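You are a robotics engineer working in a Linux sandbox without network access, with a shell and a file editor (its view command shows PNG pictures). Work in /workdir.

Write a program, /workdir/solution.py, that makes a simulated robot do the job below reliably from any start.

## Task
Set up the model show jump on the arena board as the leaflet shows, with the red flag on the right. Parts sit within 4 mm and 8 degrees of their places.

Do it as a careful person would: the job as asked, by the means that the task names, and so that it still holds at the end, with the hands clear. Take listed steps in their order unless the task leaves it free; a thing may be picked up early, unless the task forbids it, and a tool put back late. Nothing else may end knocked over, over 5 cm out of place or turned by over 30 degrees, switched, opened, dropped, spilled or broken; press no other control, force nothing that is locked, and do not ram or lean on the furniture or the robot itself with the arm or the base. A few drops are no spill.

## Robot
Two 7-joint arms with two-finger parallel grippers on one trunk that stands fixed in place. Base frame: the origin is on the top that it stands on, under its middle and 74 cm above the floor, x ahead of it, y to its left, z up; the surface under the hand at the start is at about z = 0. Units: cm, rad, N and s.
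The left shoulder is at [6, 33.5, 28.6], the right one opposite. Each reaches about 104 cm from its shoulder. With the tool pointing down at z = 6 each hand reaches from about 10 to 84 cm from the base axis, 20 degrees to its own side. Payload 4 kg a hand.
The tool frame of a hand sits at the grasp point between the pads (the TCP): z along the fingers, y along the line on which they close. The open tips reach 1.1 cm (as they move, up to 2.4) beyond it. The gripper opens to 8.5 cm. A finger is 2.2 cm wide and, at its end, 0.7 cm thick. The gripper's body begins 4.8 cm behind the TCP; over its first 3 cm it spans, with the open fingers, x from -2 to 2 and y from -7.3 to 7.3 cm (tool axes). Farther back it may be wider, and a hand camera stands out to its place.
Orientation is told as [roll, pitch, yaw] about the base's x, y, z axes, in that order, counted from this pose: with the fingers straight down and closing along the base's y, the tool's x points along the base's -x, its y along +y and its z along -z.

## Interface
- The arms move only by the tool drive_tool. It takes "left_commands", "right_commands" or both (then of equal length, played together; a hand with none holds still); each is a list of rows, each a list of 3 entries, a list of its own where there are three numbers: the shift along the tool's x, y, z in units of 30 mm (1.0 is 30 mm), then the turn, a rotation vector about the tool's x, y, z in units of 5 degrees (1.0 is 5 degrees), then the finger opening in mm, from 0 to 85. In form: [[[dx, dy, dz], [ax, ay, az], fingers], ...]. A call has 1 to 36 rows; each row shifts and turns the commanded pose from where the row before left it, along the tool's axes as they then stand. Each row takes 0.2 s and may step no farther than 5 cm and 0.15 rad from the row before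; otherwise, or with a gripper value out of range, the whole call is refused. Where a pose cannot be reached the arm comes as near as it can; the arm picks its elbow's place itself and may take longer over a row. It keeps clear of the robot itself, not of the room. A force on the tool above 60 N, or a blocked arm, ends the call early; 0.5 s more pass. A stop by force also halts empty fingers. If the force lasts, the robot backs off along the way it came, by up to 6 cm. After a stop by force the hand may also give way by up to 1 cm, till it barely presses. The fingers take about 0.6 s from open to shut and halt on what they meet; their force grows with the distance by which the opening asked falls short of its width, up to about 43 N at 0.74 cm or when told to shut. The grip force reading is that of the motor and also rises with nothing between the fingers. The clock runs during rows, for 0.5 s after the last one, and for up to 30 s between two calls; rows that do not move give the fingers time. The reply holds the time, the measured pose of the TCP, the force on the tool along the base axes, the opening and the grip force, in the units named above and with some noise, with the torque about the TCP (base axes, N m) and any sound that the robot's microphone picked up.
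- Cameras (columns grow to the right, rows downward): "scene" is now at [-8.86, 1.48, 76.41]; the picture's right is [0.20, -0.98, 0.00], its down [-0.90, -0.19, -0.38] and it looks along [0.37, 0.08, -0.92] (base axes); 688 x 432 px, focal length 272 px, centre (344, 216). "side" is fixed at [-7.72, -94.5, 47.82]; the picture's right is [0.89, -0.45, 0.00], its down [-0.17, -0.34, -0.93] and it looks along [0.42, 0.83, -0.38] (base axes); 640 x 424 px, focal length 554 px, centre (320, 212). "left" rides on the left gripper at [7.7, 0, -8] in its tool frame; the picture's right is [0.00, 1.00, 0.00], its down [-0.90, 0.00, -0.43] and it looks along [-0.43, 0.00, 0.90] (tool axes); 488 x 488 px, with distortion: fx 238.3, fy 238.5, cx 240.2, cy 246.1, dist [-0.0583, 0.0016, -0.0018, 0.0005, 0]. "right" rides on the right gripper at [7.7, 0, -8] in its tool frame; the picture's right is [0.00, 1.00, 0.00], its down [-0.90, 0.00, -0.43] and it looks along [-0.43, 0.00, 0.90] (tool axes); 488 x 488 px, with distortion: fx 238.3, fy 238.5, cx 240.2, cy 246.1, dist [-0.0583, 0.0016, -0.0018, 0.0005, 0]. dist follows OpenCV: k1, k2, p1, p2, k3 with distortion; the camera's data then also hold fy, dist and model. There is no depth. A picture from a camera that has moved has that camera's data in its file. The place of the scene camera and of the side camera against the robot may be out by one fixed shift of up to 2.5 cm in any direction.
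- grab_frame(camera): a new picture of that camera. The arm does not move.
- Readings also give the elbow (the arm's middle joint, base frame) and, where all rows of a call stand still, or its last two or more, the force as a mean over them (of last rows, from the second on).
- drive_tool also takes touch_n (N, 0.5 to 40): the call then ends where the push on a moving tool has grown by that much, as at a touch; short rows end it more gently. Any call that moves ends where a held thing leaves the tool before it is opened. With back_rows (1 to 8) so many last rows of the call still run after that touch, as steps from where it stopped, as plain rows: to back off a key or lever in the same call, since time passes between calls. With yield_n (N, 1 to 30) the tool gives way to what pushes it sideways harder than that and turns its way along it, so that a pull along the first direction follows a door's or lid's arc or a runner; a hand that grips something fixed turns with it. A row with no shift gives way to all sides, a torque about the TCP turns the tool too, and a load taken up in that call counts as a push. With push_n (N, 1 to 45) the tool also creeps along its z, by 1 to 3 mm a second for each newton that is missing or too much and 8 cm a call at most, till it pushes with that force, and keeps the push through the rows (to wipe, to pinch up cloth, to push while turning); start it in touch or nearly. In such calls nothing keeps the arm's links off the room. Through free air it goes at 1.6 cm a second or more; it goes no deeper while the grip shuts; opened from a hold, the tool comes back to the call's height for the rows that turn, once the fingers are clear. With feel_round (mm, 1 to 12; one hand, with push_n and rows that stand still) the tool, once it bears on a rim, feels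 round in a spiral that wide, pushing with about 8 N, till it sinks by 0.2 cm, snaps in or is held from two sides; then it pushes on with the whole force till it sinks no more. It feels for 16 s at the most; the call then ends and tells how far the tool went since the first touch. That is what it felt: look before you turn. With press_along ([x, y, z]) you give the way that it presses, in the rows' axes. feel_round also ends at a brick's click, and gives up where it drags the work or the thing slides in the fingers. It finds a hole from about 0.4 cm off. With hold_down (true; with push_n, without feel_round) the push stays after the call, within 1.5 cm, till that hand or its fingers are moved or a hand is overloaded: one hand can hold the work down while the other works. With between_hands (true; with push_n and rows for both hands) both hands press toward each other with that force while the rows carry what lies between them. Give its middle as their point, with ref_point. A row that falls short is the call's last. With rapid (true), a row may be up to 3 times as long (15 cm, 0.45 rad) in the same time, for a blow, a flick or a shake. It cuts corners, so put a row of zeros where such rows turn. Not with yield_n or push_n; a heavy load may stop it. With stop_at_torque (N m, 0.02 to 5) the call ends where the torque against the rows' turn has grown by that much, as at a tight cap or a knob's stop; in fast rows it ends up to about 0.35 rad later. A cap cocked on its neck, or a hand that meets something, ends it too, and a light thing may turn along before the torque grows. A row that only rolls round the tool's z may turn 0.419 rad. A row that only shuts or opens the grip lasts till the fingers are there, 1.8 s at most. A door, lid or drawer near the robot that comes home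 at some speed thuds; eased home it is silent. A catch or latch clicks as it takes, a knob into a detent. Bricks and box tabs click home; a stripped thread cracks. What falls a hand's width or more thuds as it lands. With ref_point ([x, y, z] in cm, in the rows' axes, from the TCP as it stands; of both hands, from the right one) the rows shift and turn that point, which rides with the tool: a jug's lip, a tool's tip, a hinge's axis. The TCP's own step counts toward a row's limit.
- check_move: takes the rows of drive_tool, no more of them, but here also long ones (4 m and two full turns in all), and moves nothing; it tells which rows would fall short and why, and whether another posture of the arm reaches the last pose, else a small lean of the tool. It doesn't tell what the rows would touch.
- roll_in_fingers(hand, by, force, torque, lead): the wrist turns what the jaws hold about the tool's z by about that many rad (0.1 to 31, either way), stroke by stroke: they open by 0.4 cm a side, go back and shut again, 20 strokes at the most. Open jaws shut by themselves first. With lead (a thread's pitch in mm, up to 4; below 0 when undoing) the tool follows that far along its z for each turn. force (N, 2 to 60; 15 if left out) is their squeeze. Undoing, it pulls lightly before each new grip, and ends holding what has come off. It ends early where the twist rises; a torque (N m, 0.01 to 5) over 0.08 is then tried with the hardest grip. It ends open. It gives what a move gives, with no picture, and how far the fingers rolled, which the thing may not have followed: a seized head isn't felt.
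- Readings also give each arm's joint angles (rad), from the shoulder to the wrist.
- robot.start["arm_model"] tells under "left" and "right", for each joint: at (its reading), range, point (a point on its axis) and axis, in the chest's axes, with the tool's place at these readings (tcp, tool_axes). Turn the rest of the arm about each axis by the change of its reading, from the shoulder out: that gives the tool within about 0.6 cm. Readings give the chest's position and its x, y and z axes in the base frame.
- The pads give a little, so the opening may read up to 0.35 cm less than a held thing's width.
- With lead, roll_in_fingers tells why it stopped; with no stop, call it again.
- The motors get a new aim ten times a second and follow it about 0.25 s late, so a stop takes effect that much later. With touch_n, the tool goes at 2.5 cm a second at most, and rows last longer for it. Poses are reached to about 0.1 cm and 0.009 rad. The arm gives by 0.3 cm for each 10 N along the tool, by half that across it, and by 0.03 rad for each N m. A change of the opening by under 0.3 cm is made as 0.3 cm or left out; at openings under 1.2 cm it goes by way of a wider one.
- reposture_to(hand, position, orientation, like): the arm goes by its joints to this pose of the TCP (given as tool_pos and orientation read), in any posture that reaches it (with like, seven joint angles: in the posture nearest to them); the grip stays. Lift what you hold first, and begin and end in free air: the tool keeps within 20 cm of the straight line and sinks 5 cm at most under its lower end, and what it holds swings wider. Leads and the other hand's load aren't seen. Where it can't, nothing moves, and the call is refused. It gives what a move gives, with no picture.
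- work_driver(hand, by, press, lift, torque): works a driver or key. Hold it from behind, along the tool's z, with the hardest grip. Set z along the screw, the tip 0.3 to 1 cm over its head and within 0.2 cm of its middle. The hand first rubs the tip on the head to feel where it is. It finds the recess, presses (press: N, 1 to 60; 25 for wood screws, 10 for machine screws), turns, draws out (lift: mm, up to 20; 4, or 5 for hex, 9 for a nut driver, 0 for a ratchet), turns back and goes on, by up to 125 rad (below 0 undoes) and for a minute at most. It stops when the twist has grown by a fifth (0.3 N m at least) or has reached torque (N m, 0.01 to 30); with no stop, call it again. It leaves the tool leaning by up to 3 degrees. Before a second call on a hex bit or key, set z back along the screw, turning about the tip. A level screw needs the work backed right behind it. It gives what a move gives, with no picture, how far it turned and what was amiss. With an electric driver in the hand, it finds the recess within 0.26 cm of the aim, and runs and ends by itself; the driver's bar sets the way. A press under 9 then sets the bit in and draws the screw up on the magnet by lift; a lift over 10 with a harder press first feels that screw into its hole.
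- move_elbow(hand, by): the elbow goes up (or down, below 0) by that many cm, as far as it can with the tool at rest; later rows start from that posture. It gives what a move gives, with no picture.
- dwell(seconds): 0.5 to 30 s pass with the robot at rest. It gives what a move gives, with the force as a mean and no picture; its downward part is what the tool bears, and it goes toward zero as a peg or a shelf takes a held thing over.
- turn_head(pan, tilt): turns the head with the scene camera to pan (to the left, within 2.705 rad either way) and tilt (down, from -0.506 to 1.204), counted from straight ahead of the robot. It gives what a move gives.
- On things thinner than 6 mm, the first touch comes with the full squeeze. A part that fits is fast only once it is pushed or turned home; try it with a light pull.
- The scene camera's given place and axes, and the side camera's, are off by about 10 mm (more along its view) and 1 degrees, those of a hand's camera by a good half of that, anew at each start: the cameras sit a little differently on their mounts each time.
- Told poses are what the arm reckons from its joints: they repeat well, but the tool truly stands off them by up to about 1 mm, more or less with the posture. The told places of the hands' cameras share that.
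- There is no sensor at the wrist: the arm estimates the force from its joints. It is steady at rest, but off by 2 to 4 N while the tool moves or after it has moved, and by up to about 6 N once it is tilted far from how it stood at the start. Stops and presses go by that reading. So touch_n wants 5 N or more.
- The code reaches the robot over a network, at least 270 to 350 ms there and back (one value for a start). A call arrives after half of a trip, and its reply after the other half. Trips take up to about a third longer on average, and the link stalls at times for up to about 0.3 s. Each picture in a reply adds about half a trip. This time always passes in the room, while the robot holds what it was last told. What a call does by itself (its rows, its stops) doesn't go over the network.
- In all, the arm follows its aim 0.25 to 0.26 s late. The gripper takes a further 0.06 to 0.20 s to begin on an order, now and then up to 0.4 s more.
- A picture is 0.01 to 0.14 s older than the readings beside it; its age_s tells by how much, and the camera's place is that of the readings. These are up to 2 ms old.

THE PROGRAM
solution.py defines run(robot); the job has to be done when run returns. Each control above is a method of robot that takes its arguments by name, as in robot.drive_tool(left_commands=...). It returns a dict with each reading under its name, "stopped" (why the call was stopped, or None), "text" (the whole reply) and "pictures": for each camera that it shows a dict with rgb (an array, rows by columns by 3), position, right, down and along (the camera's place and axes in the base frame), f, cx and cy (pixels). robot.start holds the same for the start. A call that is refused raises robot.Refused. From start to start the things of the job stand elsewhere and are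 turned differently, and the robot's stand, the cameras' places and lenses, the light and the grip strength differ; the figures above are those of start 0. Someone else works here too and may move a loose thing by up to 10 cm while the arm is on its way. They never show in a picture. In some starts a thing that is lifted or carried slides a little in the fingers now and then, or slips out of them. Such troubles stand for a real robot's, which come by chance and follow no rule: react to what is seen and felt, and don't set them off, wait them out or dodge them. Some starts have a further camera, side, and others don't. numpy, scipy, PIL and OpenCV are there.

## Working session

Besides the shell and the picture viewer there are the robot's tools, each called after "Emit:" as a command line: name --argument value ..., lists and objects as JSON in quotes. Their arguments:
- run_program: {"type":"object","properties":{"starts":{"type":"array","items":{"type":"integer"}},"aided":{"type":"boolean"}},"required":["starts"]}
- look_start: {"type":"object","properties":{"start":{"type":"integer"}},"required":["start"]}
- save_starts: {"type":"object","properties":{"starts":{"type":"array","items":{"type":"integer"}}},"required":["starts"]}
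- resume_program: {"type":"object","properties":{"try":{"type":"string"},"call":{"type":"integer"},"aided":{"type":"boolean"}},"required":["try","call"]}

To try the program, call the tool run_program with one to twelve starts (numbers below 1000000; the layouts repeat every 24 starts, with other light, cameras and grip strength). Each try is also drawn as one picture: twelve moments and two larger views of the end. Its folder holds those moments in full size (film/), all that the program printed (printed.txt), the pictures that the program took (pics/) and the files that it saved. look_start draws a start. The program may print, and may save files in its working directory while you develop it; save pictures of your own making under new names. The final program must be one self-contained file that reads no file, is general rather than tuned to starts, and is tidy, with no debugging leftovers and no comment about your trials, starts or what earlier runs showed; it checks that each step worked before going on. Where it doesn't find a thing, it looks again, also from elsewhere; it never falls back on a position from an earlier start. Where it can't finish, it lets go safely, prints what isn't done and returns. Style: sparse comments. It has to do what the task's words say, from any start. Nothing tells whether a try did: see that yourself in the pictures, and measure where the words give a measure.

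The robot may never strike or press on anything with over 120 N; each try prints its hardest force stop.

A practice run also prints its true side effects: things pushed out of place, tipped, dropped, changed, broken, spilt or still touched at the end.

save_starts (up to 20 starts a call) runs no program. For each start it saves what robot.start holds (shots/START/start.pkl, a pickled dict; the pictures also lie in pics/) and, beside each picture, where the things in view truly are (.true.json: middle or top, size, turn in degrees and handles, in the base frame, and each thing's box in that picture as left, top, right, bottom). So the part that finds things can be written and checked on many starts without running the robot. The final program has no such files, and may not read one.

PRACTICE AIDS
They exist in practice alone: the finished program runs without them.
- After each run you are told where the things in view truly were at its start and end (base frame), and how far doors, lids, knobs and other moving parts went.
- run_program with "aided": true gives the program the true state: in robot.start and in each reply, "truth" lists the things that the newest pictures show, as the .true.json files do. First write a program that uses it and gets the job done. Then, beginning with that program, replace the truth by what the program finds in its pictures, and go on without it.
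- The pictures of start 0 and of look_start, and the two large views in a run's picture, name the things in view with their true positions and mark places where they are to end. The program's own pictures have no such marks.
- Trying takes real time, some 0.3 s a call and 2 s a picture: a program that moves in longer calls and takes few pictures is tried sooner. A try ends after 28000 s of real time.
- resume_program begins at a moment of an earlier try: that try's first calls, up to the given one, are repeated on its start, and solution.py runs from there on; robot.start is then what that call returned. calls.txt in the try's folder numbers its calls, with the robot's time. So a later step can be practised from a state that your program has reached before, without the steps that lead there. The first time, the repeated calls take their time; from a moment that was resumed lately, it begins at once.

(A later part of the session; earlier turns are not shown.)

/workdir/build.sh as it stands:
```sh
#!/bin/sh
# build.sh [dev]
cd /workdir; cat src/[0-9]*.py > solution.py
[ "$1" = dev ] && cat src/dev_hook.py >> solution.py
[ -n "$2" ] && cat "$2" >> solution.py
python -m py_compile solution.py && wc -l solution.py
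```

```bash
cd /workdir; cp -r src src_019; ./build.sh dev; cat sm.py
```

```text
2504 solution.py
import sys,re,glob
# one line per carried part: grip fit, likeness, lowest load score, biggest hold change, standing_off series, slot checks
for a in sys.argv[1:]:
  for d in sorted(glob.glob('/workdir/runs/%s*'%a)):
    print('==',d.split('/')[-1]); cur=''; low=1; big=(0,0); last=''; looks=0
    def flush():
        global cur,low,big
        if cur: print(cur,'| low %.2f'%low,('MOVED %.2f %.1f'%big if big[0]>0.25 or big[1]>1.5 else ''))
        cur='';low=1;big=(0,0)
    for l in open(d+'/log.txt'):
        t,r=l.rstrip().split(' ',1)
        if r.startswith(('choose None','drag_clear')): flush(); print('     ',t,r[:120])
        elif r.startswith('choose'):
            m=re.findall(r"'([^']*)'",r); w=re.search(r"'w', ([\d.]+)",r).group(1)
            last='%s %s %s w%s t%s>%s %s'%(t,m[0],m[2][0],w,m[4].split(' t')[-1].split('.')[0],m[5].replace('the ','').replace(' standard','')[:18] if m[5]=='STAGE' else '',m[6][5:])
        elif 'PIC' in r and r.endswith('study'): flush(); cur=last+(' looks%d'%looks if looks>2 else ''); looks=0
        elif r.startswith('observe'): looks+=1
        elif r.startswith('triangulate'): flush(); print('     ',t,r[12:150])
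        elif r.startswith('grip fit'): cur+=' g'+r[9:13]
        elif r.startswith('likeness'): cur+='/'+r.split()[1]
        elif r.startswith('see_load'):
            low=min(low,float(re.search(r'score ([\d.]+)',r).group(1))); v=[[abs(float(x)) for x in s.split(',')] for s in re.findall(r'\[([^\]]*)\]',r)]
            big=(max(big[0],*v[0]),max(big[1],*v[1]))
        elif r.startswith('standing_off'): cur+=' [%s %s]'%tuple(r.split()[2:5:2])
        elif r.startswith('see_slot') and 'True' not in r: cur+=' SLOT'+r[9:].split(')')[0].replace('the ','')
        elif r.startswith('see_board None'): cur+=' NOBOARD'
        elif 'since the first touch' in r: cur+=' FEEL'
        elif 'sound' in r or 'REFUSED' in r or 'passed its limit' in r or 'left the' in r: cur+=' !'+t+r[-120:]
        elif r.startswith(('Trying','Stopping','Not done','sim ','While','The jump')): flush(); print('   ',t,r[:150])
    flush()
```

Emit:
run_program --starts '[1103,1107,1110,1117,1119,1122,1106,1118,1124,1108,1112,1120]' --aided true

```text
start 1103: the program ran to its end; ended at 27 s after 11 calls; force stops 0; side effects: none; picture: runs/031_start1103/film.png
truly, at the start (base frame, cm): arena board middle [33.2, 14.1, 0.9], turned -141.0 degrees; short standard middle [65.7, 31.3, 6.6], turned -152.0 degrees; jump cup middle [11.6, -11.2, 0.8], turned -109.0 degrees; short standard middle [55.8, 26.0, 6.6], turned -152.0 degrees; jump cup middle [35.2, -5.4, 0.8], turned 173.0 degrees; red striped pole middle [48.2, 46.7, 1.8], turned -145.0 degrees; tall standard middle [70.6, 33.9, 8.6], turned -152.0 degrees; jump cup middle [8.8, 20.6, 0.8], turned 84.0 degrees; tall standard middle [60.7, 28.7, 8.6], turned -152.0 degrees; jump cup middle [19.3, -3.7, 0.8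], turned -82.0 degrees; blue striped pole middle [51.0, 42.6, 1.8], turned -145.0 degrees; brick wall middle [-6.6, -16.0, 2.5], turned -102.0 degrees; flower planter middle [21.0, -12.3, 1.6], turned 174.0 degrees; white flag middle [31.4, -18.2, 3.0], turned 179.0 degrees; flower planter middle [10.2, -3.2, 1.6], turned 62.0 degrees; red flag middle [23.9, -28.4, 3.0], turned 42.0 degrees
truly, at the end (base frame, cm): arena board middle [33.2, 14.1, 0.9], turned -141.0 degrees; short standard middle [65.7, 31.3, 6.6], turned -152.0 degrees; jump cup middle [11.6, -11.2, 0.8], turned -109.0 degrees; short standard middle [55.8, 26.0, 6.6], turned -152.0 degrees; jump cup middle [35.2, -5.4, 0.8], turned 173.0 degrees; red striped pole middle [48.2, 46.7, 1.8], turned -145.0 degrees; tall standard middle [70.6, 33.9, 8.6], turned -152.0 degrees; jump cup middle [8.8, 20.6, 0.8], turned 84.0 degrees; tall standard middle [60.7, 28.7, 8.6], turned -152.0 degrees; jump cup middle [19.3, -3.7, 0.8], turned -82.0 degrees; blue striped pole middle [51.0, 42.6, 1.8], turned -145.0 degrees; brick wall middle [-6.6, -16.0, 2.5], turned -102.0 degrees; flower planter middle [21.0, -12.3, 1.6], turned 174.0 degrees; white flag middle [31.4, -18.2, 3.0], turned 179.0 degrees; flower planter middle [10.2, -3.2, 1.6], turned 62.0 degrees; red flag middle [23.9, -28.4, 3.0], turned 42.0 degrees
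Trying again: the right arm stopped in row 13 (right hand): the arm was blocked; the commanded pose is now the measured one.
Trying again: the right arm stopped in row 3 (right hand): the arm was blocked; the commanded pose is now the measured one.
Stopping: the right arm stopped in row 2 (right hand): the arm was blocked (forearm on something outside); the commanded pose is now the measured one.
While withdrawing: the right arm stopped in row 2 (right hand): the arm was blocked (forearm on something outside); the commanded pose is now the measured one.
Not done: the wall, the right planter, the left planter, the right short standard, the left short standard, the right tall standard, the left tall standard, the cup on the right short standard, the cup on the left short standard, the cup on the right tall standard, the cup on the left tall standard, the red pole, the blue pole, the red flag, the white flag.
sim 26 s, real 21 s, 2 pictures

start 1107: the program ran to its end; ended at 851 s after 344 calls; force stops 0; side effects: none; picture: runs/031_start1107/film.png
truly, at the start (base frame, cm): arena board middle [26.4, 14.3, 0.9], turned -13.0 degrees; short standard middle [37.0, 46.0, 6.6], turned -92.0 degrees; jump cup middle [26.9, -5.0, 0.8], turned 139.0 degrees; short standard middle [36.5, 34.8, 6.6], turned -92.0 degrees; jump cup middle [56.1, -17.0, 0.8], turned -92.0 degrees; red striped pole middle [24.1, 48.2, 1.8], turned -81.0 degrees; tall standard middle [37.2, 51.6, 8.6], turned -92.0 degrees; jump cup middle [17.9, -5.9, 0.8], turned 121.0 degrees; tall standard middle [36.8, 40.4, 8.6], turned -92.0 degrees; jump cup middle [12.7, -25.5, 0.8], turned 118.0 degrees; blue striped pole middle [29.1, 49.1, 1.8], turned -81.0 degrees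; brick wall middle [26.6, -18.6, 2.5], turned 110.0 degrees; flower planter middle [38.8, -34.6, 1.6], turned 159.0 degrees; white flag middle [55.5, -7.5, 3.0], turned -74.0 degrees; flower planter middle [39.4, -5.5, 1.6], turned -5.0 degrees; red flag middle [48.5, -11.1, 3.0], turned -55.0 degrees
truly, at the end (base frame, cm): arena board middle [26.5, 14.3, 0.9], turned -13.0 degrees; short standard middle [13.3, 17.4, 6.7], turned 77.0 degrees; jump cup middle [38.6, 11.6, 8.9], turned 167.0 degrees; short standard middle [39.6, 11.3, 6.7], turned -103.0 degrees; jump cup middle [14.3, 17.2, 8.9], turned -13.0 degrees; red striped pole middle [26.5, 14.3, 9.1], turned 167.0 degrees; tall standard middle [14.7, 23.4, 8.7], turned 167.0 degrees; jump cup middle [40.0, 17.6, 11.9], turned 167.0 degrees; tall standard middle [41.0, 17.4, 8.7], turned 77.0 degrees; jump cup middle [15.7, 23.2, 11.9], turned -13.0 degrees; blue striped pole middle [27.9, 20.4, 12.1], turned -13.0 degrees; brick wall middle [26.5, 14.4, 3.8], turned 167.0 degrees; flower planter middle [20.4, 10.1, 2.9], turned -13.0 degrees; white flag middle [13.7, 23.6, 18.4], turned 167.0 degrees; flower planter middle [30.0, 7.8, 2.9], turned -13.0 degrees; red flag middle [42.0, 17.1, 18.4], turned -13.0 degrees
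The jump is set up.
sim 851 s, real 921 s, 110 pictures

start 1110: the program ran to its end; ended at 1224 s after 409 calls; force stops 0; side effects: none; picture: runs/031_start1110/film.png
truly, at the start (base frame, cm): arena board middle [30.2, 12.9, 0.9], turned -82.0 degrees; short standard middle [36.6, 50.0, 6.6], turned -95.0 degrees; jump cup middle [38.1, -18.9, 0.8], turned -140.0 degrees; short standard middle [35.6, 38.8, 6.6], turned -95.0 degrees; jump cup middle [35.0, -30.4, 0.8], turned 146.0 degrees; red striped pole middle [20.4, 48.8, 1.8], turned -98.0 degrees; tall standard middle [37.1, 55.5, 8.6], turned -95.0 degrees; jump cup middle [32.1, -39.8, 0.8], turned 18.0 degrees; tall standard middle [36.1, 44.4, 8.6], turned -95.0 degrees; jump cup middle [29.1, -12.9, 0.8], turned 158.0 degrees; blue striped pole middle [25.4, 48.1, 1.8], turned -98.0 degrees; brick wall middle [24.2, -30.4, 2.5], turned -94.0 degrees; flower planter middle [10.7, 2.9, 1.6], turned -95.0 degrees; white flag middle [44.9, -23.6, 3.0], turned -165.0 degrees; flower planter middle [13.2, -11.9, 1.6], turned 79.0 degrees; red flag middle [47.2, -32.2, 3.0], turned -164.0 degrees
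truly, at the end (base frame, cm): arena board middle [30.2, 12.9, 0.9], turned -82.0 degrees; short standard middle [28.4, 26.3, 6.7], turned -172.0 degrees; jump cup middle [31.8, 0.5, 8.9], turned 98.0 degrees; short standard middle [32.0, -0.5, 6.7], turned 98.0 degrees; jump cup middle [38.0, 1.4, 11.9], turned 98.0 degrees; red striped pole middle [30.2, 12.9, 9.1], turned -83.0 degrees; tall standard middle [38.1, 0.3, 8.7], turned -82.0 degrees; jump cup middle [28.5, 25.2, 8.9], turned -82.0 degrees; tall standard middle [34.6, 27.1, 8.7], turned -172.0 degrees; jump cup middle [34.7, 26.0, 11.9], turned -82.0 degrees; blue striped pole middle [36.4, 13.7, 12.1], turned -82.0 degrees; brick wall middle [30.2, 12.9, 3.8], turned 97.0 degrees; flower planter middle [24.1, 17.1, 2.9], turned 98.0 degrees; white flag middle [34.5, 28.0, 18.4], turned 98.0 degrees; flower planter middle [25.4, 7.2, 2.9], turned 97.0 degrees; red flag middle [38.2, -0.6, 18.4], turned -82.0 degrees
Trying again: the cup slipped out of the fingers.
The jump is set up.
sim 1224 s, real 1280 s, 130 pictures

start 1117: the program ran to its end; ended at 864 s after 341 calls; force stops 0; side effects: none; picture: runs/031_start1117/film.png
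truly, at the start (base frame, cm): arena board middle [31.1, -22.4, 0.9], turned -80.0 degrees; short standard middle [36.4, 12.2, 6.6], turned -72.0 degrees; jump cup middle [12.8, -22.2, 0.8], turned 44.0 degrees; short standard middle [39.9, 1.6, 6.6], turned -72.0 degrees; jump cup middle [18.4, -67.7, 0.8], turned -125.0 degrees; red striped pole middle [13.4, 7.5, 1.8], turned -72.0 degrees; tall standard middle [34.6, 17.5, 8.6], turned -72.0 degrees; jump cup middle [6.0, -48.3, 0.8], turned -93.0 degrees; tall standard middle [38.1, 6.9, 8.6], turned -72.0 degrees; jump cup middle [29.3, -56.1, 0.8], turned -135.0 degrees; blue striped pole middle [18.2, 9.0, 1.8], turned -72.0 degrees; brick wall middle [17.5, -42.6, 2.5], turned 180.0 degrees; flower planter middle [6.2, -63.0, 1.6], turned 144.0 degrees; white flag middle [38.0, -45.4, 3.0], turned -64.0 degrees; flower planter middle [40.8, -63.4, 1.6], turned 74.0 degrees; red flag middle [32.3, -43.9, 3.0], turned 145.0 degrees
truly, at the end (base frame, cm): arena board middle [31.1, -22.4, 0.9], turned -80.0 degrees; short standard middle [33.4, -35.7, 6.7], turned 100.0 degrees; jump cup middle [29.0, -10.1, 8.9], turned -80.0 degrees; short standard middle [28.8, -9.1, 6.7], turned -170.0 degrees; jump cup middle [33.3, -34.7, 8.9], turned 100.0 degrees; red striped pole middle [31.1, -22.3, 9.1], turned -80.0 degrees; tall standard middle [39.5, -34.6, 8.7], turned -80.0 degrees; jump cup middle [39.4, -33.5, 11.9], turned 100.0 degrees; tall standard middle [34.9, -8.0, 8.7], turned -80.0 degrees; jump cup middle [35.1, -9.1, 11.9], turned -80.0 degrees; blue striped pole middle [37.3, -21.4, 12.1], turned -80.0 degrees; brick wall middle [31.1, -22.3, 3.8], turned -80.0 degrees; flower planter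 middle [26.6, -28.2, 2.9], turned -80.0 degrees; white flag middle [34.8, -7.0, 18.4], turned 100.0 degrees; flower planter middle [24.9, -18.3, 2.9], turned -80.0 degrees; red flag middle [39.7, -35.5, 18.4], turned -80.0 degrees
Trying again: the fingers missed the cup.
The jump is set up.
sim 864 s, real 911 s, 109 pictures

start 1119: the program ran to its end; ended at 937 s after 368 calls; force stops 0; side effects: none; picture: runs/031_start1119/film.png
truly, at the start (base frame, cm): arena board middle [27.6, 15.3, 0.9], turned -138.0 degrees; short standard middle [57.4, 35.6, 6.6], turned -134.0 degrees; jump cup middle [38.3, 4.1, 0.8], turned 141.0 degrees; short standard middle [49.5, 27.6, 6.6], turned -134.0 degrees; jump cup middle [19.1, 27.0, 0.8], turned -136.0 degrees; red striped pole middle [43.8, 44.8, 1.8], turned -134.0 degrees; tall standard middle [61.3, 39.6, 8.6], turned -134.0 degrees; jump cup middle [-5.9, 19.9, 0.8], turned 71.0 degrees; tall standard middle [53.4, 31.6, 8.6], turned -134.0 degrees; jump cup middle [15.8, -23.2, 0.8], turned 20.0 degrees; blue striped pole middle [47.4, 41.3, 1.8], turned -134.0 degrees; brick wall middle [-3.0, -15.3, 2.5], turned -69.0 degrees; flower planter middle [35.0, -1.0, 1.6], turned -110.0 degrees; white flag middle [19.1, -5.3, 3.0], turned -36.0 degrees; flower planter middle [18.6, -16.9, 1.6], turned -77.0 degrees; red flag middle [7.7, 3.3, 3.0], turned 146.0 degrees
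truly, at the end (base frame, cm): arena board middle [27.6, 15.2, 0.9], turned -139.0 degrees; short standard middle [17.5, 6.4, 6.7], turned 41.0 degrees; jump cup middle [41.1, 18.7, 11.9], turned -139.0 degrees; short standard middle [37.8, 24.1, 6.7], turned -139.0 degrees; jump cup middle [37.1, 23.4, 8.9], turned -139.0 degrees; red striped pole middle [27.6, 15.2, 9.1], turned -139.0 degrees; tall standard middle [21.5, 1.7, 8.7], turned -139.0 degrees; jump cup middle [18.3, 7.1, 8.9], turned 41.0 degrees; tall standard middle [41.9, 19.4, 8.7], turned 41.0 degrees; jump cup middle [22.3, 2.4, 11.9], turned 41.0 degrees; blue striped pole middle [31.7, 10.6, 12.1], turned -139.0 degrees; brick wall middle [27.6, 15.2, 3.8], turned 41.0 degrees; flower planter middle [20.3, 16.1, 2.9], turned 41.0 degrees; white flag middle [42.7, 20.0, 18.4], turned 41.0 degrees; flower planter middle [27.8, 22.6, 2.9], turned -138.0 degrees; red flag middle [20.8, 1.1, 18.4], turned -139.0 degrees
The jump is set up.
sim 936 s, real 989 s, 127 pictures

start 1122: the program ran to its end; ended at 895 s after 355 calls; force stops 0; side effects: none; picture: runs/031_start1122/film.png
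truly, at the start (base frame, cm): arena board middle [28.9, 22.2, 0.9], turned -1.0 degrees; short standard middle [37.5, 49.9, 6.6], turned -91.0 degrees; jump cup middle [41.8, -28.0, 0.8], turned -115.0 degrees; short standard middle [37.3, 38.7, 6.6], turned -91.0 degrees; jump cup middle [20.4, -17.6, 0.8], turned -35.0 degrees; red striped pole middle [21.7, 50.7, 1.8], turned -99.0 degrees; tall standard middle [37.6, 55.5, 8.6], turned -91.0 degrees; jump cup middle [15.1, -3.5, 0.8], turned -102.0 degrees; tall standard middle [37.4, 44.3, 8.6], turned -91.0 degrees; jump cup middle [30.5, -27.0, 0.8], turned -45.0 degrees; blue striped pole middle [26.6, 49.9, 1.8], turned -99.0 degrees; brick wall middle [30.5, -2.9, 2.5], turned -119.0 degrees; flower planter middle [50.7, -19.8, 1.6], turned -88.0 degrees; white flag middle [44.9, -1.5, 3.0], turned -37.0 degrees; flower planter middle [45.7, 8.0, 1.6], turned 95.0 degrees; red flag middle [52.1, -11.3, 3.0], turned -60.0 degrees
truly, at the end (base frame, cm): arena board middle [29.0, 22.2, 0.9], turned -2.0 degrees; short standard middle [15.5, 22.6, 6.7], turned -92.0 degrees; jump cup middle [16.6, 22.5, 8.9], turned -2.0 degrees; short standard middle [42.5, 21.8, 6.7], turned -92.0 degrees; jump cup middle [41.6, 28.0, 11.9], turned 179.0 degrees; red striped pole middle [29.0, 22.1, 9.1], turned 179.0 degrees; tall standard middle [15.6, 28.7, 8.7], turned -2.0 degrees; jump cup middle [41.4, 21.8, 8.9], turned 178.0 degrees; tall standard middle [42.6, 28.0, 8.7], turned 179.0 degrees; jump cup middle [16.7, 28.7, 11.9], turned -2.0 degrees; blue striped pole middle [29.1, 28.3, 12.1], turned 179.0 degrees; brick wall middle [29.0, 22.2, 3.8], turned 178.0 degrees; flower planter middle [23.8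, 16.8, 2.9], turned 179.0 degrees; white flag middle [14.6, 28.7, 18.4], turned 178.0 degrees; flower planter middle [33.8, 16.6, 2.9], turned 178.0 degrees; red flag middle [43.6, 27.9, 18.4], turned -2.0 degrees
Trying again: the fingers missed the planter.
The jump is set up.
sim 895 s, real 978 s, 115 pictures

start 1106: the program ran to its end; ended at 1100 s after 418 calls; force stops 0; side effects: none; picture: runs/031_start1106/film.png
truly, at the start (base frame, cm): arena board middle [29.8, 24.1, 0.9], turned -40.0 degrees; short standard middle [58.8, 32.6, 6.6], turned -144.0 degrees; jump cup middle [14.6, 1.3, 0.8], turned -36.0 degrees; short standard middle [49.7, 26.0, 6.6], turned -144.0 degrees; jump cup middle [27.2, -4.0, 0.8], turned 20.0 degrees; red striped pole middle [46.7, 48.5, 1.8], turned -158.0 degrees; tall standard middle [63.4, 35.8, 8.6], turned -144.0 degrees; jump cup middle [7.5, -5.6, 0.8], turned 152.0 degrees; tall standard middle [54.3, 29.3, 8.6], turned -144.0 degrees; jump cup middle [15.5, -7.3, 0.8], turned -10.0 degrees; blue striped pole middle [48.5, 43.8, 1.8], turned -158.0 degrees; brick wall middle [-8.5, -16.1, 2.5], turned -8.0 degrees; flower planter middle [26.0, -30.3, 1.6], turned 112.0 degrees; white flag middle [26.5, -17.5, 3.0], turned -179.0 degrees; flower planter middle [11.2, 13.3, 1.6], turned 172.0 degrees; red flag middle [11.7, -12.9, 3.0], turned 143.0 degrees
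truly, at the end (base frame, cm): arena board middle [29.8, 24.1, 0.9], turned -40.0 degrees; short standard middle [19.5, 32.8, 6.7], turned 50.0 degrees; jump cup middle [39.4, 16.1, 8.9], turned 140.0 degrees; short standard middle [40.2, 15.4, 6.7], turned 50.0 degrees; jump cup middle [43.3, 20.8, 11.9], turned 139.0 degrees; red striped pole middle [29.9, 24.1, 9.1], turned 140.0 degrees; tall standard middle [23.5, 37.5, 8.7], turned -40.0 degrees; jump cup middle [20.3, 32.1, 8.9], turned -40.0 degrees; tall standard middle [44.1, 20.1, 8.7], turned -40.0 degrees; jump cup middle [24.3, 36.9, 11.9], turned -40.0 degrees; blue striped pole middle [33.9, 28.8, 12.1], turned 140.0 degrees; brick wall middle [29.8, 24.1, 3.8], turned -40.0 degrees; flower planter middle [22.5, 23.1, 2.9], turned -40.0 degrees; white flag middle [22.8, 38.2, 18.4], turned 140.0 degrees; flower planter middle [30.1, 16.7, 2.9], turned 140.0 degrees; red flag middle [44.9, 19.4, 18.4], turned -40.0 degrees
The jump is set up.
sim 1100 s, real 1105 s, 143 pictures

start 1118: the program ran to its end; ended at 1418 s after 546 calls; force stops 0; side effects: none; picture: runs/031_start1118/film.png
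truly, at the start (base frame, cm): arena board middle [28.9, 23.4, 0.9], turned 87.0 degrees; short standard middle [38.7, 59.7, 6.6], turned -89.0 degrees; jump cup middle [39.7, -6.8, 0.8], turned -91.0 degrees; short standard middle [39.0, 48.5, 6.6], turned -89.0 degrees; jump cup middle [40.2, -24.8, 0.8], turned -149.0 degrees; red striped pole middle [19.2, 55.0, 1.8], turned -86.0 degrees; tall standard middle [38.6, 65.3, 8.6], turned -89.0 degrees; jump cup middle [43.2, 11.4, 0.8], turned -161.0 degrees; tall standard middle [38.8, 54.1, 8.6], turned -89.0 degrees; jump cup middle [27.6, 0.2, 0.8], turned -116.0 degrees; blue striped pole middle [24.2, 55.3, 1.8], turned -86.0 degrees; brick wall middle [17.8, -8.4, 2.5], turned 18.0 degrees; flower planter middle [35.7, -0.2, 1.6], turned -172.0 degrees; white flag middle [43.9, -2.8, 3.0], turned -94.0 degrees; flower planter middle [7.0, 7.1, 1.6], turned 61.0 degrees; red flag middle [54.4, -2.9, 3.0], turned 118.0 degrees
truly, at the end (base frame, cm): arena board middle [29.0, 23.3, 0.9], turned 87.0 degrees; short standard middle [29.8, 36.8, 6.7], turned -93.0 degrees; jump cup middle [28.2, 10.9, 8.9], turned 87.0 degrees; short standard middle [28.2, 9.8, 6.7], turned -93.0 degrees; jump cup middle [23.5, 36.1, 11.9], turned -94.0 degrees; red striped pole middle [29.0, 23.3, 9.1], turned 86.0 degrees; tall standard middle [23.6, 37.2, 8.7], turned 176.0 degrees; jump cup middle [29.8, 35.8, 8.9], turned -93.0 degrees; tall standard middle [22.0, 10.2, 8.7], turned -93.0 degrees; jump cup middle [22.0, 11.3, 11.9], turned 87.0 degrees; blue striped pole middle [22.8, 23.8, 12.1], turned 86.0 degrees; brick wall middle [29.0, 23.4, 3.8], turned -93.0 degrees; flower planter middle [34.2, 18.1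, 2.9], turned 86.0 degrees; white flag middle [21.9, 9.3, 18.4], turned -94.0 degrees; flower planter middle [34.7, 28.0, 2.9], turned 87.0 degrees; red flag middle [23.7, 38.2, 18.4], turned 86.0 degrees
The jump is set up.
sim 1418 s, real 1337 s, 181 pictures

start 1124: the program ran to its end; ended at 843 s after 336 calls; force stops 0; side effects: none; picture: runs/031_start1124/film.png
truly, at the start (base frame, cm): arena board middle [27.0, 22.6, 0.9], turned 93.0 degrees; short standard middle [42.7, 57.5, 6.6], turned -84.0 degrees; jump cup middle [10.3, -8.9, 0.8], turned 117.0 degrees; short standard middle [44.0, 46.3, 6.6], turned -84.0 degrees; jump cup middle [29.4, -9.8, 0.8], turned 16.0 degrees; red striped pole middle [23.1, 55.8, 1.8], turned -118.0 degrees; tall standard middle [42.1, 63.0, 8.6], turned -84.0 degrees; jump cup middle [26.3, -26.5, 0.8], turned -175.0 degrees; tall standard middle [43.4, 51.9, 8.6], turned -84.0 degrees; jump cup middle [43.9, -20.0, 0.8], turned 59.0 degrees; blue striped pole middle [27.5, 53.5, 1.8], turned -118.0 degrees; brick wall middle [23.9, -9.3, 2.5], turned 92.0 degrees; flower planter middle [31.1, -18.0, 1.6], turned -25.0 degrees; white flag middle [29.4, 1.6, 3.0], turned 103.0 degrees; flower planter middle [44.2, 3.4, 1.6], turned -159.0 degrees; red flag middle [40.3, -10.7, 3.0], turned 121.0 degrees
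truly, at the end (base frame, cm): arena board middle [27.0, 22.6, 0.9], turned 93.0 degrees; short standard middle [26.2, 36.1, 6.7], turned -87.0 degrees; jump cup middle [21.6, 9.8, 11.9], turned 93.0 degrees; short standard middle [27.8, 9.1, 6.7], turned 93.0 degrees; jump cup middle [27.8, 10.2, 8.9], turned 93.0 degrees; red striped pole middle [27.0, 22.6, 9.1], turned -86.0 degrees; tall standard middle [20.0, 35.7, 8.7], turned 3.0 degrees; jump cup middle [20.1, 34.6, 11.9], turned -87.0 degrees; tall standard middle [21.6, 8.7, 8.7], turned -87.0 degrees; jump cup middle [26.2, 35.0, 8.9], turned -87.0 degrees; blue striped pole middle [20.8, 22.2, 12.1], turned 93.0 degrees; brick wall middle [27.0, 22.6, 3.8], turned -87.0 degrees; flower planter middle [32.2, 27.9, 2.9], turned -87.0 degrees; white flag middle [21.7, 7.7, 18.4], turned -86.0 degrees; flower planter middle [32.8, 18.0, 2.9], turned 93.0 degrees; red flag middle [20.0, 36.6, 18.4], turned 93.0 degrees
The jump is set up.
sim 843 s, real 899 s, 109 pictures

start 1108: the program ran to its end; ended at 867 s after 336 calls; force stops 0; side effects: none; picture: runs/031_start1108/film.png
truly, at the start (base frame, cm): arena board middle [28.3, 22.5, 0.9], turned -100.0 degrees; short standard middle [42.3, 57.7, 6.6], turned -105.0 degrees; jump cup middle [16.4, -4.2, 0.8], turned -127.0 degrees; short standard middle [39.4, 46.9, 6.6], turned -105.0 degrees; jump cup middle [40.8, -20.1, 0.8], turned 8.0 degrees; red striped pole middle [22.0, 57.3, 1.8], turned -106.0 degrees; tall standard middle [43.7, 63.1, 8.6], turned -105.0 degrees; jump cup middle [35.8, 0.4, 0.8], turned 164.0 degrees; tall standard middle [40.8, 52.3, 8.6], turned -105.0 degrees; jump cup middle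 [40.9, -28.4, 0.8], turned 167.0 degrees; blue striped pole middle [26.8, 55.9, 1.8], turned -106.0 degrees; brick wall middle [18.0, -18.4, 2.5], turned 172.0 degrees; flower planter middle [42.1, 0.1, 1.6], turned -91.0 degrees; white flag middle [51.3, -6.9, 3.0], turned -163.0 degrees; flower planter middle [47.3, 14.8, 1.6], turned -179.0 degrees; red flag middle [26.5, -9.8, 3.0], turned -107.0 degrees
truly, at the end (base frame, cm): arena board middle [28.1, 22.3, 0.9], turned -102.0 degrees; short standard middle [25.4, 9.0, 6.7], turned 78.0 degrees; jump cup middle [25.6, 10.0, 8.9], turned 78.0 degrees; short standard middle [30.8, 35.5, 6.7], turned 168.0 degrees; jump cup middle [36.7, 33.2, 11.9], turned -102.0 degrees; red striped pole middle [28.2, 22.2, 9.1], turned 78.0 degrees; tall standard middle [31.5, 7.8, 8.7], turned -102.0 degrees; jump cup middle [31.7, 8.8, 11.9], turned 78.0 degrees; tall standard middle [36.9, 34.2, 8.7], turned -102.0 degrees; jump cup middle [30.6, 34.4, 8.9], turned -102.0 degrees; blue striped pole middle [34.2, 21.0, 12.1], turned -101.0 degrees; brick wall middle [28.1, 22.2, 3.8], turned -102.0 degrees; flower planter middle [21.7, 18.5, 2.9], turned -101.0 degrees; white flag middle [37.1, 35.2, 18.4], turned 78.0 degrees; flower planter middle [23.7, 28.2, 2.9], turned -101.0 degrees; red flag middle [31.2, 6.8, 18.4], turned -101.0 degrees
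The jump is set up.
sim 867 s, real 916 s, 111 pictures

start 1112: the program ran to its end; ended at 812 s after 330 calls; force stops 0; side effects: none; picture: runs/031_start1112/film.png
truly, at the start (base frame, cm): arena board middle [23.5, 6.9, 0.9], turned -99.0 degrees; short standard middle [41.2, 37.1, 6.6], turned -91.0 degrees; jump cup middle [37.3, -26.1, 0.8], turned -73.0 degrees; short standard middle [41.1, 25.9, 6.6], turned -91.0 degrees; jump cup middle [37.3, -36.4, 0.8], turned -7.0 degrees; red striped pole middle [23.9, 46.4, 1.8], turned -110.0 degrees; tall standard middle [41.2, 42.7, 8.6], turned -91.0 degrees; jump cup middle [42.9, -12.4, 0.8], turned 22.0 degrees; tall standard middle [41.1, 31.5, 8.6], turned -91.0 degrees; jump cup middle [50.6, -22.8, 0.8], turned -33.0 degrees; blue striped pole middle [28.5, 44.7, 1.8], turned -110.0 degrees; brick wall middle [58.3, -16.3, 2.5], turned -5.0 degrees; flower planter middle [43.8, -0.1, 1.6], turned 149.0 degrees; white flag middle [49.9, -7.2, 3.0], turned -115.0 degrees; flower planter middle [25.0, -15.9, 1.6], turned -41.0 degrees; red flag middle [46.1, -31.1, 3.0], turned 163.0 degrees
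truly, at the end (base frame, cm): arena board middle [23.6, 6.8, 0.9], turned -99.0 degrees; short standard middle [25.7, 20.1, 6.7], turned 171.0 degrees; jump cup middle [25.5, 19.1, 8.9], turned -99.0 degrees; short standard middle [21.5, -6.5, 6.7], turned -99.0 degrees; jump cup middle [21.6, -5.5, 8.9], turned 81.0 degrees; red striped pole middle [23.6, 6.9, 9.1], turned -99.0 degrees; tall standard middle [27.7, -7.5, 8.7], turned 81.0 degrees; jump cup middle [27.8, -6.5, 11.9], turned 81.0 degrees; tall standard middle [31.8, 19.2, 8.7], turned -9.0 degrees; jump cup middle [31.6, 18.1, 11.9], turned -99.0 degrees; blue striped pole middle [29.7, 5.7, 12.1], turned -99.0 degrees; brick wall middle [23.5, 6.8, 3.8], turned 81.0 degrees; flower planter middle [17.3, 2.6, 2.9], turned 81.0 degrees; white flag middle [32.0, 20.1, 18.4], turned 81.0 degrees; flower planter middle [18.9, 12.5, 2.9], turned -99.0 degrees; red flag middle [27.5, -8.5, 18.4], turned -99.0 degrees
Trying again: the fingers missed the cup.
The jump is set up.
sim 812 s, real 866 s, 112 pictures

start 1120: the program ran to its end; ended at 1013 s after 372 calls; force stops 0; side effects: none; picture: runs/031_start1120/film.png
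truly, at the start (base frame, cm): arena board middle [31.0, 2.0, 0.9], turned -90.0 degrees; short standard middle [46.5, 35.2, 6.6], turned -88.0 degrees; jump cup middle [20.1, -19.8, 0.8], turned -61.0 degrees; short standard middle [46.9, 24.0, 6.6], turned -88.0 degrees; jump cup middle [44.6, -5.9, 0.8], turned -56.0 degrees; red striped pole middle [24.7, 39.0, 1.8], turned -91.0 degrees; tall standard middle [46.2, 40.8, 8.6], turned -88.0 degrees; jump cup middle [41.3, -37.2, 0.8], turned 103.0 degrees; tall standard middle [46.7, 29.6, 8.6], turned -88.0 degrees; jump cup middle [31.5, -33.7, 0.8], turned -86.0 degrees; blue striped pole middle [29.7, 39.0, 1.8], turned -91.0 degrees; brick wall middle [24.5, -47.5, 2.5], turned 117.0 degrees; flower planter middle [16.9, -13.0, 1.6], turned -160.0 degrees; white flag middle [43.2, -12.1, 3.0], turned -80.0 degrees; flower planter middle [48.4, -18.9, 1.6], turned -99.0 degrees; red flag middle [58.2, -29.8, 3.0], turned 46.0 degrees
truly, at the end (base frame, cm): arena board middle [31.0, 2.0, 0.9], turned -90.0 degrees; short standard middle [31.1, -11.5, 6.7], turned -90.0 degrees; jump cup middle [31.1, -10.4, 8.9], turned 90.0 degrees; short standard middle [30.9, 15.5, 6.7], turned -180.0 degrees; jump cup middle [37.3, -10.4, 11.9], turned 90.0 degrees; red striped pole middle [31.1, 2.1, 9.1], turned -90.0 degrees; tall standard middle [37.3, -11.5, 8.7], turned -90.0 degrees; jump cup middle [30.9, 14.5, 8.9], turned -90.0 degrees; tall standard middle [37.1, 15.6, 8.7], turned -90.0 degrees; jump cup middle [37.1, 14.5, 11.9], turned -90.0 degrees; blue striped pole middle [37.2, 2.1, 12.1], turned -90.0 degrees; brick wall middle [31.0, 2.0, 3.8], turned 90.0 degrees; flower planter middle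 [25.4, 7.0, 2.9], turned -90.0 degrees; white flag middle [37.1, 16.5, 18.4], turned 90.0 degrees; flower planter middle [25.6, -3.0, 2.9], turned -90.0 degrees; red flag middle [37.3, -12.5, 18.4], turned -89.0 degrees
Trying again: the fingers missed the short standard.
The jump is set up.
sim 1013 s, real 1049 s, 113 pictures
```

```bash
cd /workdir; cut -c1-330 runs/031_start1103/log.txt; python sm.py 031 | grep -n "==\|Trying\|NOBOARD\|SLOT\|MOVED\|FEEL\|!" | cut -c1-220
```

```text
1/0s PIC 0 scene _run_code><module>>survey
1/0s find_board [32.66 14.   -1.96] y-141.2 t1.3 (0.6s)
3/3s PIC 1 scene _run_code><module>>survey
6/12s     drive r park>travel 36 [ 46.74 -30.5   31.1 ] y104.9 t1.7 err [ 39.4  31.2 -16.7] 177.48 w 8.53 F [-0.8, 0.9, -1.6] q [-0.1  0.3 -0.2  1.6  0.1  1.3  1.7] TOUCH right joints allow a turn about the tool's z of: [5.061, -1.396] | stops so far: 1 | stopped in row 13 (right hand): the arm was blocked; the commanded pose is
6/12s Trying again: the right arm stopped in row 13 (right hand): the arm was blocked; the commanded pose is now the measured one.
7/14s     drive r park>travel 30 [ 45.69 -31.59  31.76] y98.6 t1.2 err [ 44.2   27.03 -18.24] 161.37 w 8.53 F [0.9, -2.0, -0.5] q [-0.1  0.2 -0.2  1.6  0.1  1.4  1.6] TOUCH right joints allow a turn about the tool's z of: [4.887, -1.571] | the right forearm leant on something, up to 18 N | stops so far: 2 | stopped in row 3 (rig
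7/14s Trying again: the right arm stopped in row 3 (right hand): the arm was blocked; the commanded pose is now the measured one.
8/15s     drive r park>travel 29 [ 45.2  -31.72  31.96] y96.1 t1.2 err [ 43.71  26.9  -18.04] 163.94 w 8.53 F [0.6, 0.6, -0.4] q [-0.1  0.2 -0.2  1.6  0.   1.4  1.6] TOUCH right joints allow a turn about the tool's z of: [4.887, -1.571] | the right forearm leant on something, up to 44 N | hardest press of base, trunk or arm so f
8/15s Stopping: the right arm stopped in row 2 (right hand): the arm was blocked (forearm on something outside); the commanded pose is now the measured one.
9/23s     drive l park>travel 36 [ 6.83 60.43 48.08] y72.3 t0.4 err [ 0.03 -0.06 -0.02] 0.22 w 8.53 F [1.1, 0.1, 0.4] q [-0.9 -0.1  0.6  1.4  0.1  1.8  0.2]  
10/25s     drive l park>travel 5 [ 1.51 58.59 50.03] y100.0 t0.3 err [ 0.02 -0.01  0.03] 0.26 w 8.53 F [1.7, -0.3, -0.1] q [-1.  -0.1  0.6  1.3  0.1  1.9 -0.1]  
11/26s     drive r park>travel 29 [ 44.73 -31.75  32.13] y94.3 t1.6 err [ 43.24  26.87 -17.87] 165.71 w 8.53 F [1.0, 0.1, -0.1] q [-0.1  0.2 -0.2  1.6  0.   1.4  1.6] TOUCH right joints allow a turn about the tool's z of: [4.887, -1.571] | the right forearm leant on something, up to 39 N | hardest press of base, trunk or arm so 
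11/26s While withdrawing: the right arm stopped in row 2 (right hand): the arm was blocked (forearm on something outside); the commanded pose is now the measured one.
11/26s Not done: the wall, the right planter, the left planter, the right short standard, the left short standard, the right tall standard, the left tall standard, the cup on the right short standard, the cup on the left short standard, the cup on the right tall standard, the cup on the left tall standard, the red pole, the blue
11/26s sim 26 s, real 21 s, 2 pictures
1:== 031_start1103
2:    6/12s Trying again: the right arm stopped in row 13 (right hand): the arm was blocked; the commanded pose is now the measured one.
3:    7/14s Trying again: the right arm stopped in row 3 (right hand): the arm was blocked; the commanded pose is now the measured one.
8:== 031_start1106
10:152/454s planter r w6.0 t0> -0.5 g0.92/250 [0.39 0.07] [0.44 0.07] FEEL [0.02 0.17] | low 0.69 
17:282/769s cup l w4.29 t0> -0.4 g0.78/184 [0.06 0.07] | low 0.69 MOVED 0.31 0.4
24:398/1053s white flag l w2.09 t37> 2.9 g0.84/238 [-0.04 0.12] | low 0.49 MOVED 0.36 0.1
27:== 031_start1107
28:43/154s wall l w2.2 t0> -0.1 looks13 g0.76/162 [0.46 0.05] [0.35 0.02] FEEL [0.05 0.05] | low 0.62 
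30:84/257s planter r w6.0 t0> -0.2 g0.77/248 [0.49 0.06] [0.39 0.07] FEEL [0.10 0.16] | low 0.73 
45:== 031_start1108
47:74/223s planter r w6.0 t0> -0.4 g0.59/233 [0.52 0.11] [0.55 0.07] FEEL [0.04 0.23] | low 0.71 
48:97/285s planter r w6.0 t0> 0.6 g0.89/244 [0.33 0.10] [0.31 0.10] FEEL [-0.03 0.19] | low 0.71 
63:== 031_start1110
71:163/428s cup l w4.29 t0> -0.5 g0.57/167 !169/444s | heard: thud | stopped in row 11 (left hand): the held thing left the tool; the commanded pose is now the measured one | low 1.00 
72:    169/444s Trying again: the cup slipped out of the fingers.
90:== 031_start1112
92:60/169s planter r w6.0 t0> -0.4 g0.68/237 [0.41 0.06] [0.38 0.07] FEEL [0.02 0.18] | low 0.66 
101:    235/574s Trying again: the fingers missed the cup.
109:== 031_start1117
111:70/201s planter r w6.0 t12> 1.1 g0.78/236 [0.38 0.17] [0.52 0.04] FEEL [0.03 0.21] | low 0.50 
120:    237/602s Trying again: the fingers missed the cup.
128:== 031_start1118
132:207/606s planter l w6.0 t0> -0.3 g0.80/246 [0.37 0.08] [0.39 0.04] FEEL [0.04 0.09] | low 0.72 MOVED 0.29 0.2
150:== 031_start1119
154:124/359s planter l w6.0 t12> 1.0 g0.64/239 [0.55 0.03] [0.43 0.11] FEEL [-0.22 0.23] | low 0.56 MOVED 0.29 0.5
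166:341/874s white flag l w2.09 t24> 1.7 g0.51/147 [0.07 0.07] SLOT('cup on right short standard', False | low 0.61 
169:== 031_start1120
171:59/165s planter r w6.0 t0> -0.4 g0.45/245 [0.35 0.07] [0.38 0.06] FEEL [0.01 0.10] | low 0.70 
172:83/239s planter l w6.0 t0> 0.2 g0.62/239 [0.54 0.08] [0.43 0.10] FEEL [0.02 0.16] | low 0.64 
175:    134/368s Trying again: the fingers missed the short standard.
193:== 031_start1122
196:    63/184s Trying again: the fingers missed the planter.
197:70/199s planter r w6.0 t0> 0.1 g0.63/235 [0.48 0.02] [0.47 0.04] FEEL [0.02 0.17] | low 0.62 
198:93/246s planter r w6.0 t0> 1.3 g0.51/242 [0.44 0.12] [0.49 0.05] FEEL [0.05 0.16] | low 0.69 MOVED 0.30 0.2
214:== 031_start1124
```

View /workdir/runs/031_start1103/film.png

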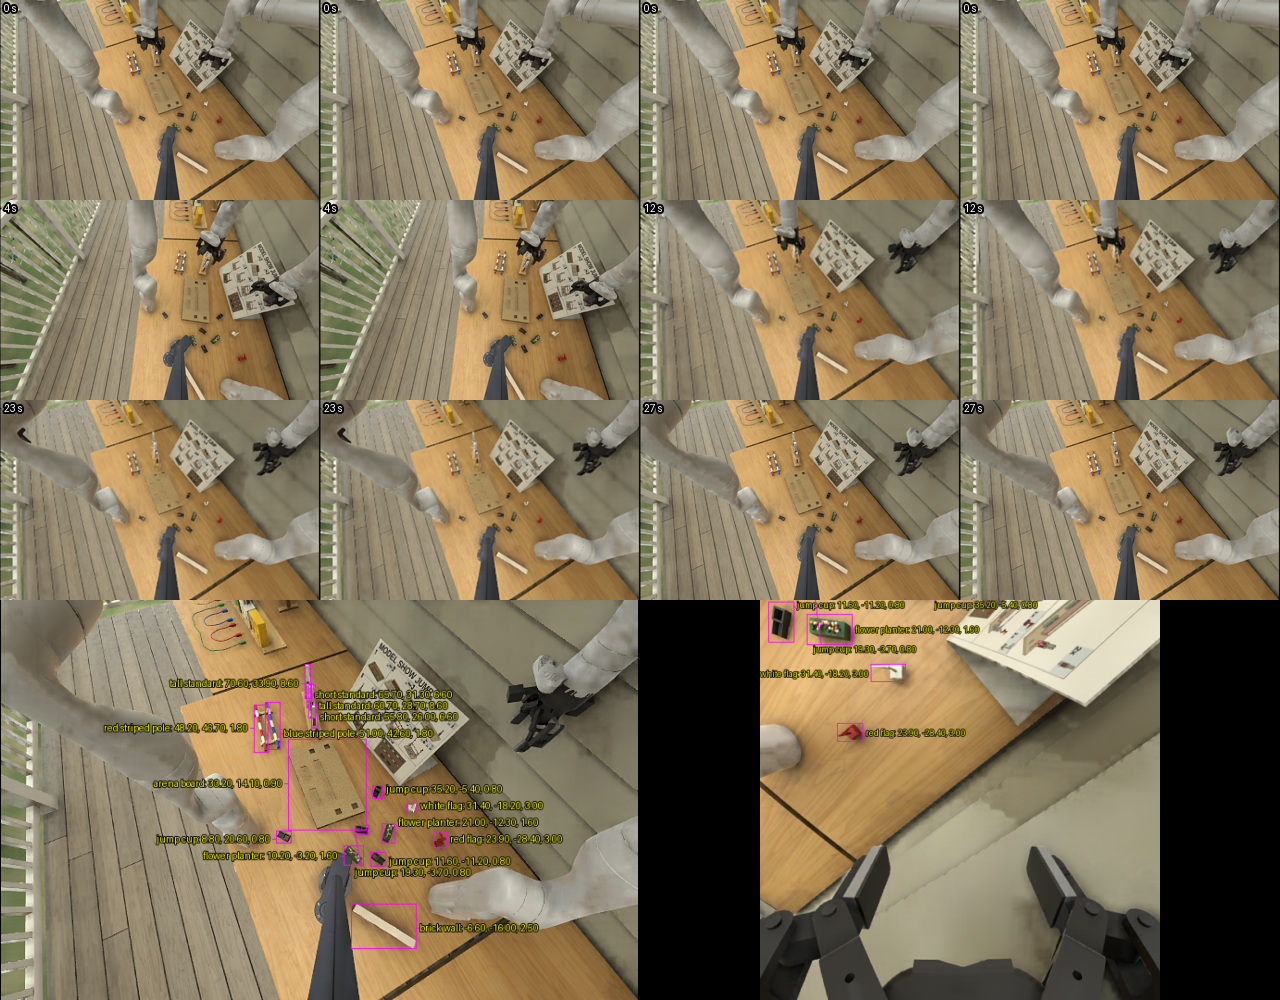

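```bash
cd /workdir; sed -n '/^def find_house/,/^def fit_mount/p' src/50_spot.py; sed -n '/^def colour_maps/,/^def agreement/p' src/50_spot.py; cat r2.py
```

```text
def find_house(view, near=None):
    """The house wall runs along the bench's far edge."""
    poses = level_poses([0], np.arange(30, 110, 1.0), [0])
    poses = np.concatenate([flat(0, 0, 0, rad(turn)) @ poses for turn in range(-170, -9)])
    if near is not None:
        poses = poses[np.linalg.norm(poses[:, :3, 3] - near[:3, 3], axis=1) < 8]
    line = np.outer(np.arange(-110, 111, 2.5), X)
    T, count = best_border(view, poses, line - 1.5 * Y, line + 1.5 * Y, [line + 6 * Y, line + 12 * Y])
    return T if count > 6 else None


def find_leaflet(view, house, blocks, near=None):
    poses = house @ level_poses(np.arange(-80, 80, 1.5), np.arange(-42, -13, 1.5), rad(np.arange(-30, 31, 3)))
    if near is not None:
        poses = poses[np.linalg.norm(poses[:, :3, 3] - near[:3, 3], axis=1) < 10]
    up = LEAFLET.solid.R[0, :, 1]
    foot = np.outer(np.arange(-20, 21, 2.5), X)
    sides = [(s * 21.15 * X + t * up, s * 1.5 * X) for s in (1, -1) for t in np.arange(1, 14, 1.5)]
    outer = np.vstack([foot - 2 * Y] + [p + out for p, out in sides])
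    inner = np.vstack([foot + 1.2 * up] + [p - out for p, out in sides])
    T, count = best_border(view, poses, outer, inner)
    return settle(view, LEAFLET, settle(view, LEAFLET, T, blocks, 2.5)[0], blocks, 1.0)[0] if count > 8 else None


def spot_parts(view, kinds, levels, allowed, blocks, fallen=()):
    """Parts that account for coloured patches in clear view, as (kind, pose, lead), the largest first."""
    found = []
    for colour in sorted({colour for kind in kinds for colour, _ in kind.marks}):
        mask = (view.colours[..., COLOURS.index(colour)] > 0.5) & view.clear
        _, _, stats, centres = cv2.connectedComponentsWithStats(mask.astype(np.uint8))
        for area, centre in zip(stats[1:, cv2.CC_STAT_AREA], centres[1:]):
            ground = view.on_level(centre, 2.0)[0]
            size = area * (np.linalg.norm(ground - view.eye) / view.f[0]) ** 2
            if area < 4 or not 0.25 < size < 400 or not allowed(ground):
                continue
            for kind in kinds:
                poses = patch_poses(view, kind, colour, centre, levels(ground), kind in fallen)
                if not len(poses):
                    continue
                whole = agreement(view, kind, poses, COLOURS.index(colour))[0]
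                poses = poses[(area < 1.8 * whole + 10) & (area > 0.03 * whole)]
                if len(poses):
                    keep = 10 if kind in fallen else 4
                    poses, merits = climb(view, kind, poses, keep, (1.4, 1.4, 0.7, 0.7, 0.35))
                    if kind in fallen and kind.radius > 4:
                        poses = np.concatenate([poses, propped(kind, poses[merits.argmax()], view.eye)])
                        poses, merits = climb(view, kind, poses, 6, (0.7, 0.7, 0.35))
                    if looks_right(view, kind, poses[merits.argmax()], 0.4, 0.7):
                        found.append((merits.max(), kind, poses[merits > 0.7 * merits.max()]))
    parts = []
    for _, kind, poses in sorted(found, key=lambda f: -f[0]):
        shown = 0.8 if kind.radius < 4 else 0.45
        poses = [T for T in poses if looks_right(view, kind, T, shown, 0.7)]
        if poses:
            T, edges, lead = best_fit(view, kind, poses, blocks, 0.7, kind in fallen)
            free, busy = clutter(view, kind, T)
            sharp = edges > 0.72 and agreement(view, kind, T)[1][0] > 300
            distinct = sharp or (busy < 0.7 if kind.radius > 4 else free > 0.6 and busy < 0.16)
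            if edges > 0.4 and distinct and looks_right(view, kind, T, shown, edges):
                parts.append((kind, T, lead))
                view.clear &= ~silhouette(view, kind.solid.at(T).grown(0.25))
    return parts


def clutter(view, kind, T):
    """The share of a ring round a thing that is in clear view, and the share of that which isn't bare wood."""
    solid = kind.solid.at(T)
    ring = silhouette(view, solid.grown(1.3)) & ~silhouette(view, solid.grown(0.5))
    clear = ring & view.clear
    return clear.sum() / max(ring.sum(), 1), view.colours[clear, COLOURS.index('other')].sum() / max(clear.sum(), 1)


def rivals(kind, T, fallen):
    """Poses that fill nearly the same outline."""
    if kind in POLE.values():
        return [T @ pose(x * X) for x in (-7, 7)]
    if kind in STANDARD.values() and T[2, 2] > 0.9:
        return [T @ flat(0, 0, 0, turn) for turn in rad([30, -30])]
    pivot = pose(kind.middle * np.eye(3)[kind.long])
    pivot[2, 3] = kind.shape.solid.corners()[..., 2].max() / 2
    poses = [T]
    for R in Rotation.create_group('O').as_matrix():
        F = T @ pivot @ pose(R=R) @ inv(pivot)
        rests = any(rest[2] @ F[2, :3] > 0.9 for rest in (kind.rests if fallen else UPRIGHT))
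        if abs(R[kind.long, kind.long]) > 0.9 and rests and all(angle(F, other @ S) > 0.1 for other in poses for S in kind.alike):
            poses.append(shifted(F, (lowest(kind.solid.at(T)) - lowest(kind.solid.at(F))) * Z))
    return poses[1:]


def patch_poses(view, kind, colour, pixel, levels, fallen):
    """Poses that would put one of a kind's marks at a pixel."""
    poses = [np.zeros((0, 4, 4))]
    yaws = np.arange(0, 2 * np.pi, min(0.39, 1.4 / kind.radius))
    for mark in (np.array(at, float) for c, at in kind.marks if c == colour):
        for R, level in itertools.product(kind.rests if fallen else UPRIGHT,
                                          levels + kind.levels if fallen else kind.levels or levels):
            T = kind.resting(R, level)
            at = place(T, mark)
            T = shifted(T, view.on_level(pixel, at[2])[0] - at)
            poses.append(turned(T[None], place(T, mark)[None], np.outer(yaws, Z))[0])
    return np.concatenate(poses)
def colour_maps(view, board=None):
    """How well each pixel fits each of COLOURS, judged against the bench's wood."""
    log = np.log(cv2.GaussianBlur(view.rgb, (0, 0), 0.6) + 4)
    u, v, light = log[..., 0] - log[..., 1], log[..., 2] - log[..., 1], log[..., 1]
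    wood = (u > 0.08) & (u < 0.42) & (v < -0.2) & (light > 4)
    if not wood.any():
        return np.zeros(wood.shape + (len(COLOURS),), np.float32)
    bench = wood if board is None else wood & ~silhouette(view, board)
    bench = bench if bench.sum() > 2000 else wood
    u, v = u - np.median(u[bench]), v - np.median(v[bench])
    near = [cv2.blur(cv2.blur(a.astype(np.float32), (61, 61)), (61, 61)) for a in (light * wood, wood)]
    light = light - (near[0] + 0.02 * np.median(light[wood])) / (near[1] + 0.02)
    grey = v - u
    red = ramp(u + 0.3 * v, 0.09, 0.19) * ramp(u, -0.02, 0.08)
    green = ramp(-u - v, 0.06, 0.2) * ramp(-u, 0.08, 0.18) * ramp(-light, 0, 0.2)
    blue = ramp(grey - 0.3 * light, 0.58, 0.76) * ramp(v, 0.3, 0.45)
    pale = ramp(grey + 0.25 * np.maximum(light, 0), 0.22, 0.36)
    white = pale * ramp(light, -0.5, -0.2)
    black = ramp(0.4 * ramp(grey, 0.1, 0.4) - light, 0.5, 0.8) * (1 - red) * (1 - green) * (1 - ramp(grey, 0.6, 0.8))
    wood = (1 - red) * (1 - green) * (1 - pale) * (1 - black)
    board = ramp(-cv2.GaussianBlur(u + 0.25 * v, (0, 0), 1.2), 0.015, 0.04)
    return np.dstack([red, green, blue, white, black, wood * board, wood * (1 - board), wood, 1 - wood]).astype('f')


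def silhouette(view, solid):
    mask = np.zeros(view.size[::-1], np.uint8)
    lines = place(inv(view.T), box_lines(solid)).reshape(-1, 12, 2, 3)
    t = np.linspace(0, 1, 12)[:, None, None, None]
    points = (lines[:, :, 0] * (1 - t) + lines[:, :, 1] * t).transpose(1, 0, 2, 3).reshape(len(lines), -1, 3)
    for p, uv in zip(points, view.pixels(points)):
        if (p[:, 2] > 0.5).sum() > 2:
            cv2.fillConvexPoly(mask, cv2.convexHull(np.rint(uv[p[:, 2] > 0.5]).astype(np.int32)), 1)
    return mask > 0


def agreement(view, kind, poses, colour=None):
from snaplib import *
def b(T): return '   none      ' if T is None else '%4.0f,%4.0f,%4.0f'%(*T[:2,3],np.degrees(heading(T)))
class S0:
    class Refused(Exception): pass
    def __init__(s,st): s.start=st
    def grab_frame(s,camera): return s.start
for L in map(int,sys.argv[1:]):
    out=[]
    for n in (L,L+24,L+48):
        st,tr=load_start(n); job=Job(S0(st)); w=job.world; v=job.look(); w.see_room(v)
        B=find_board(v,v.robot,1.5); t=[true_pose(t) for t in tr['scene'] if t['name']=='arena board'][0]
        out.append('H %s L %s B %s'%(b(w.house),b(w.leaflet),'NONE' if B is None else '%.1f/%.0f'%(apart(B,t),np.degrees(angle(B,t)))))
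    print(L,' | '.join(out),flush=True)
```

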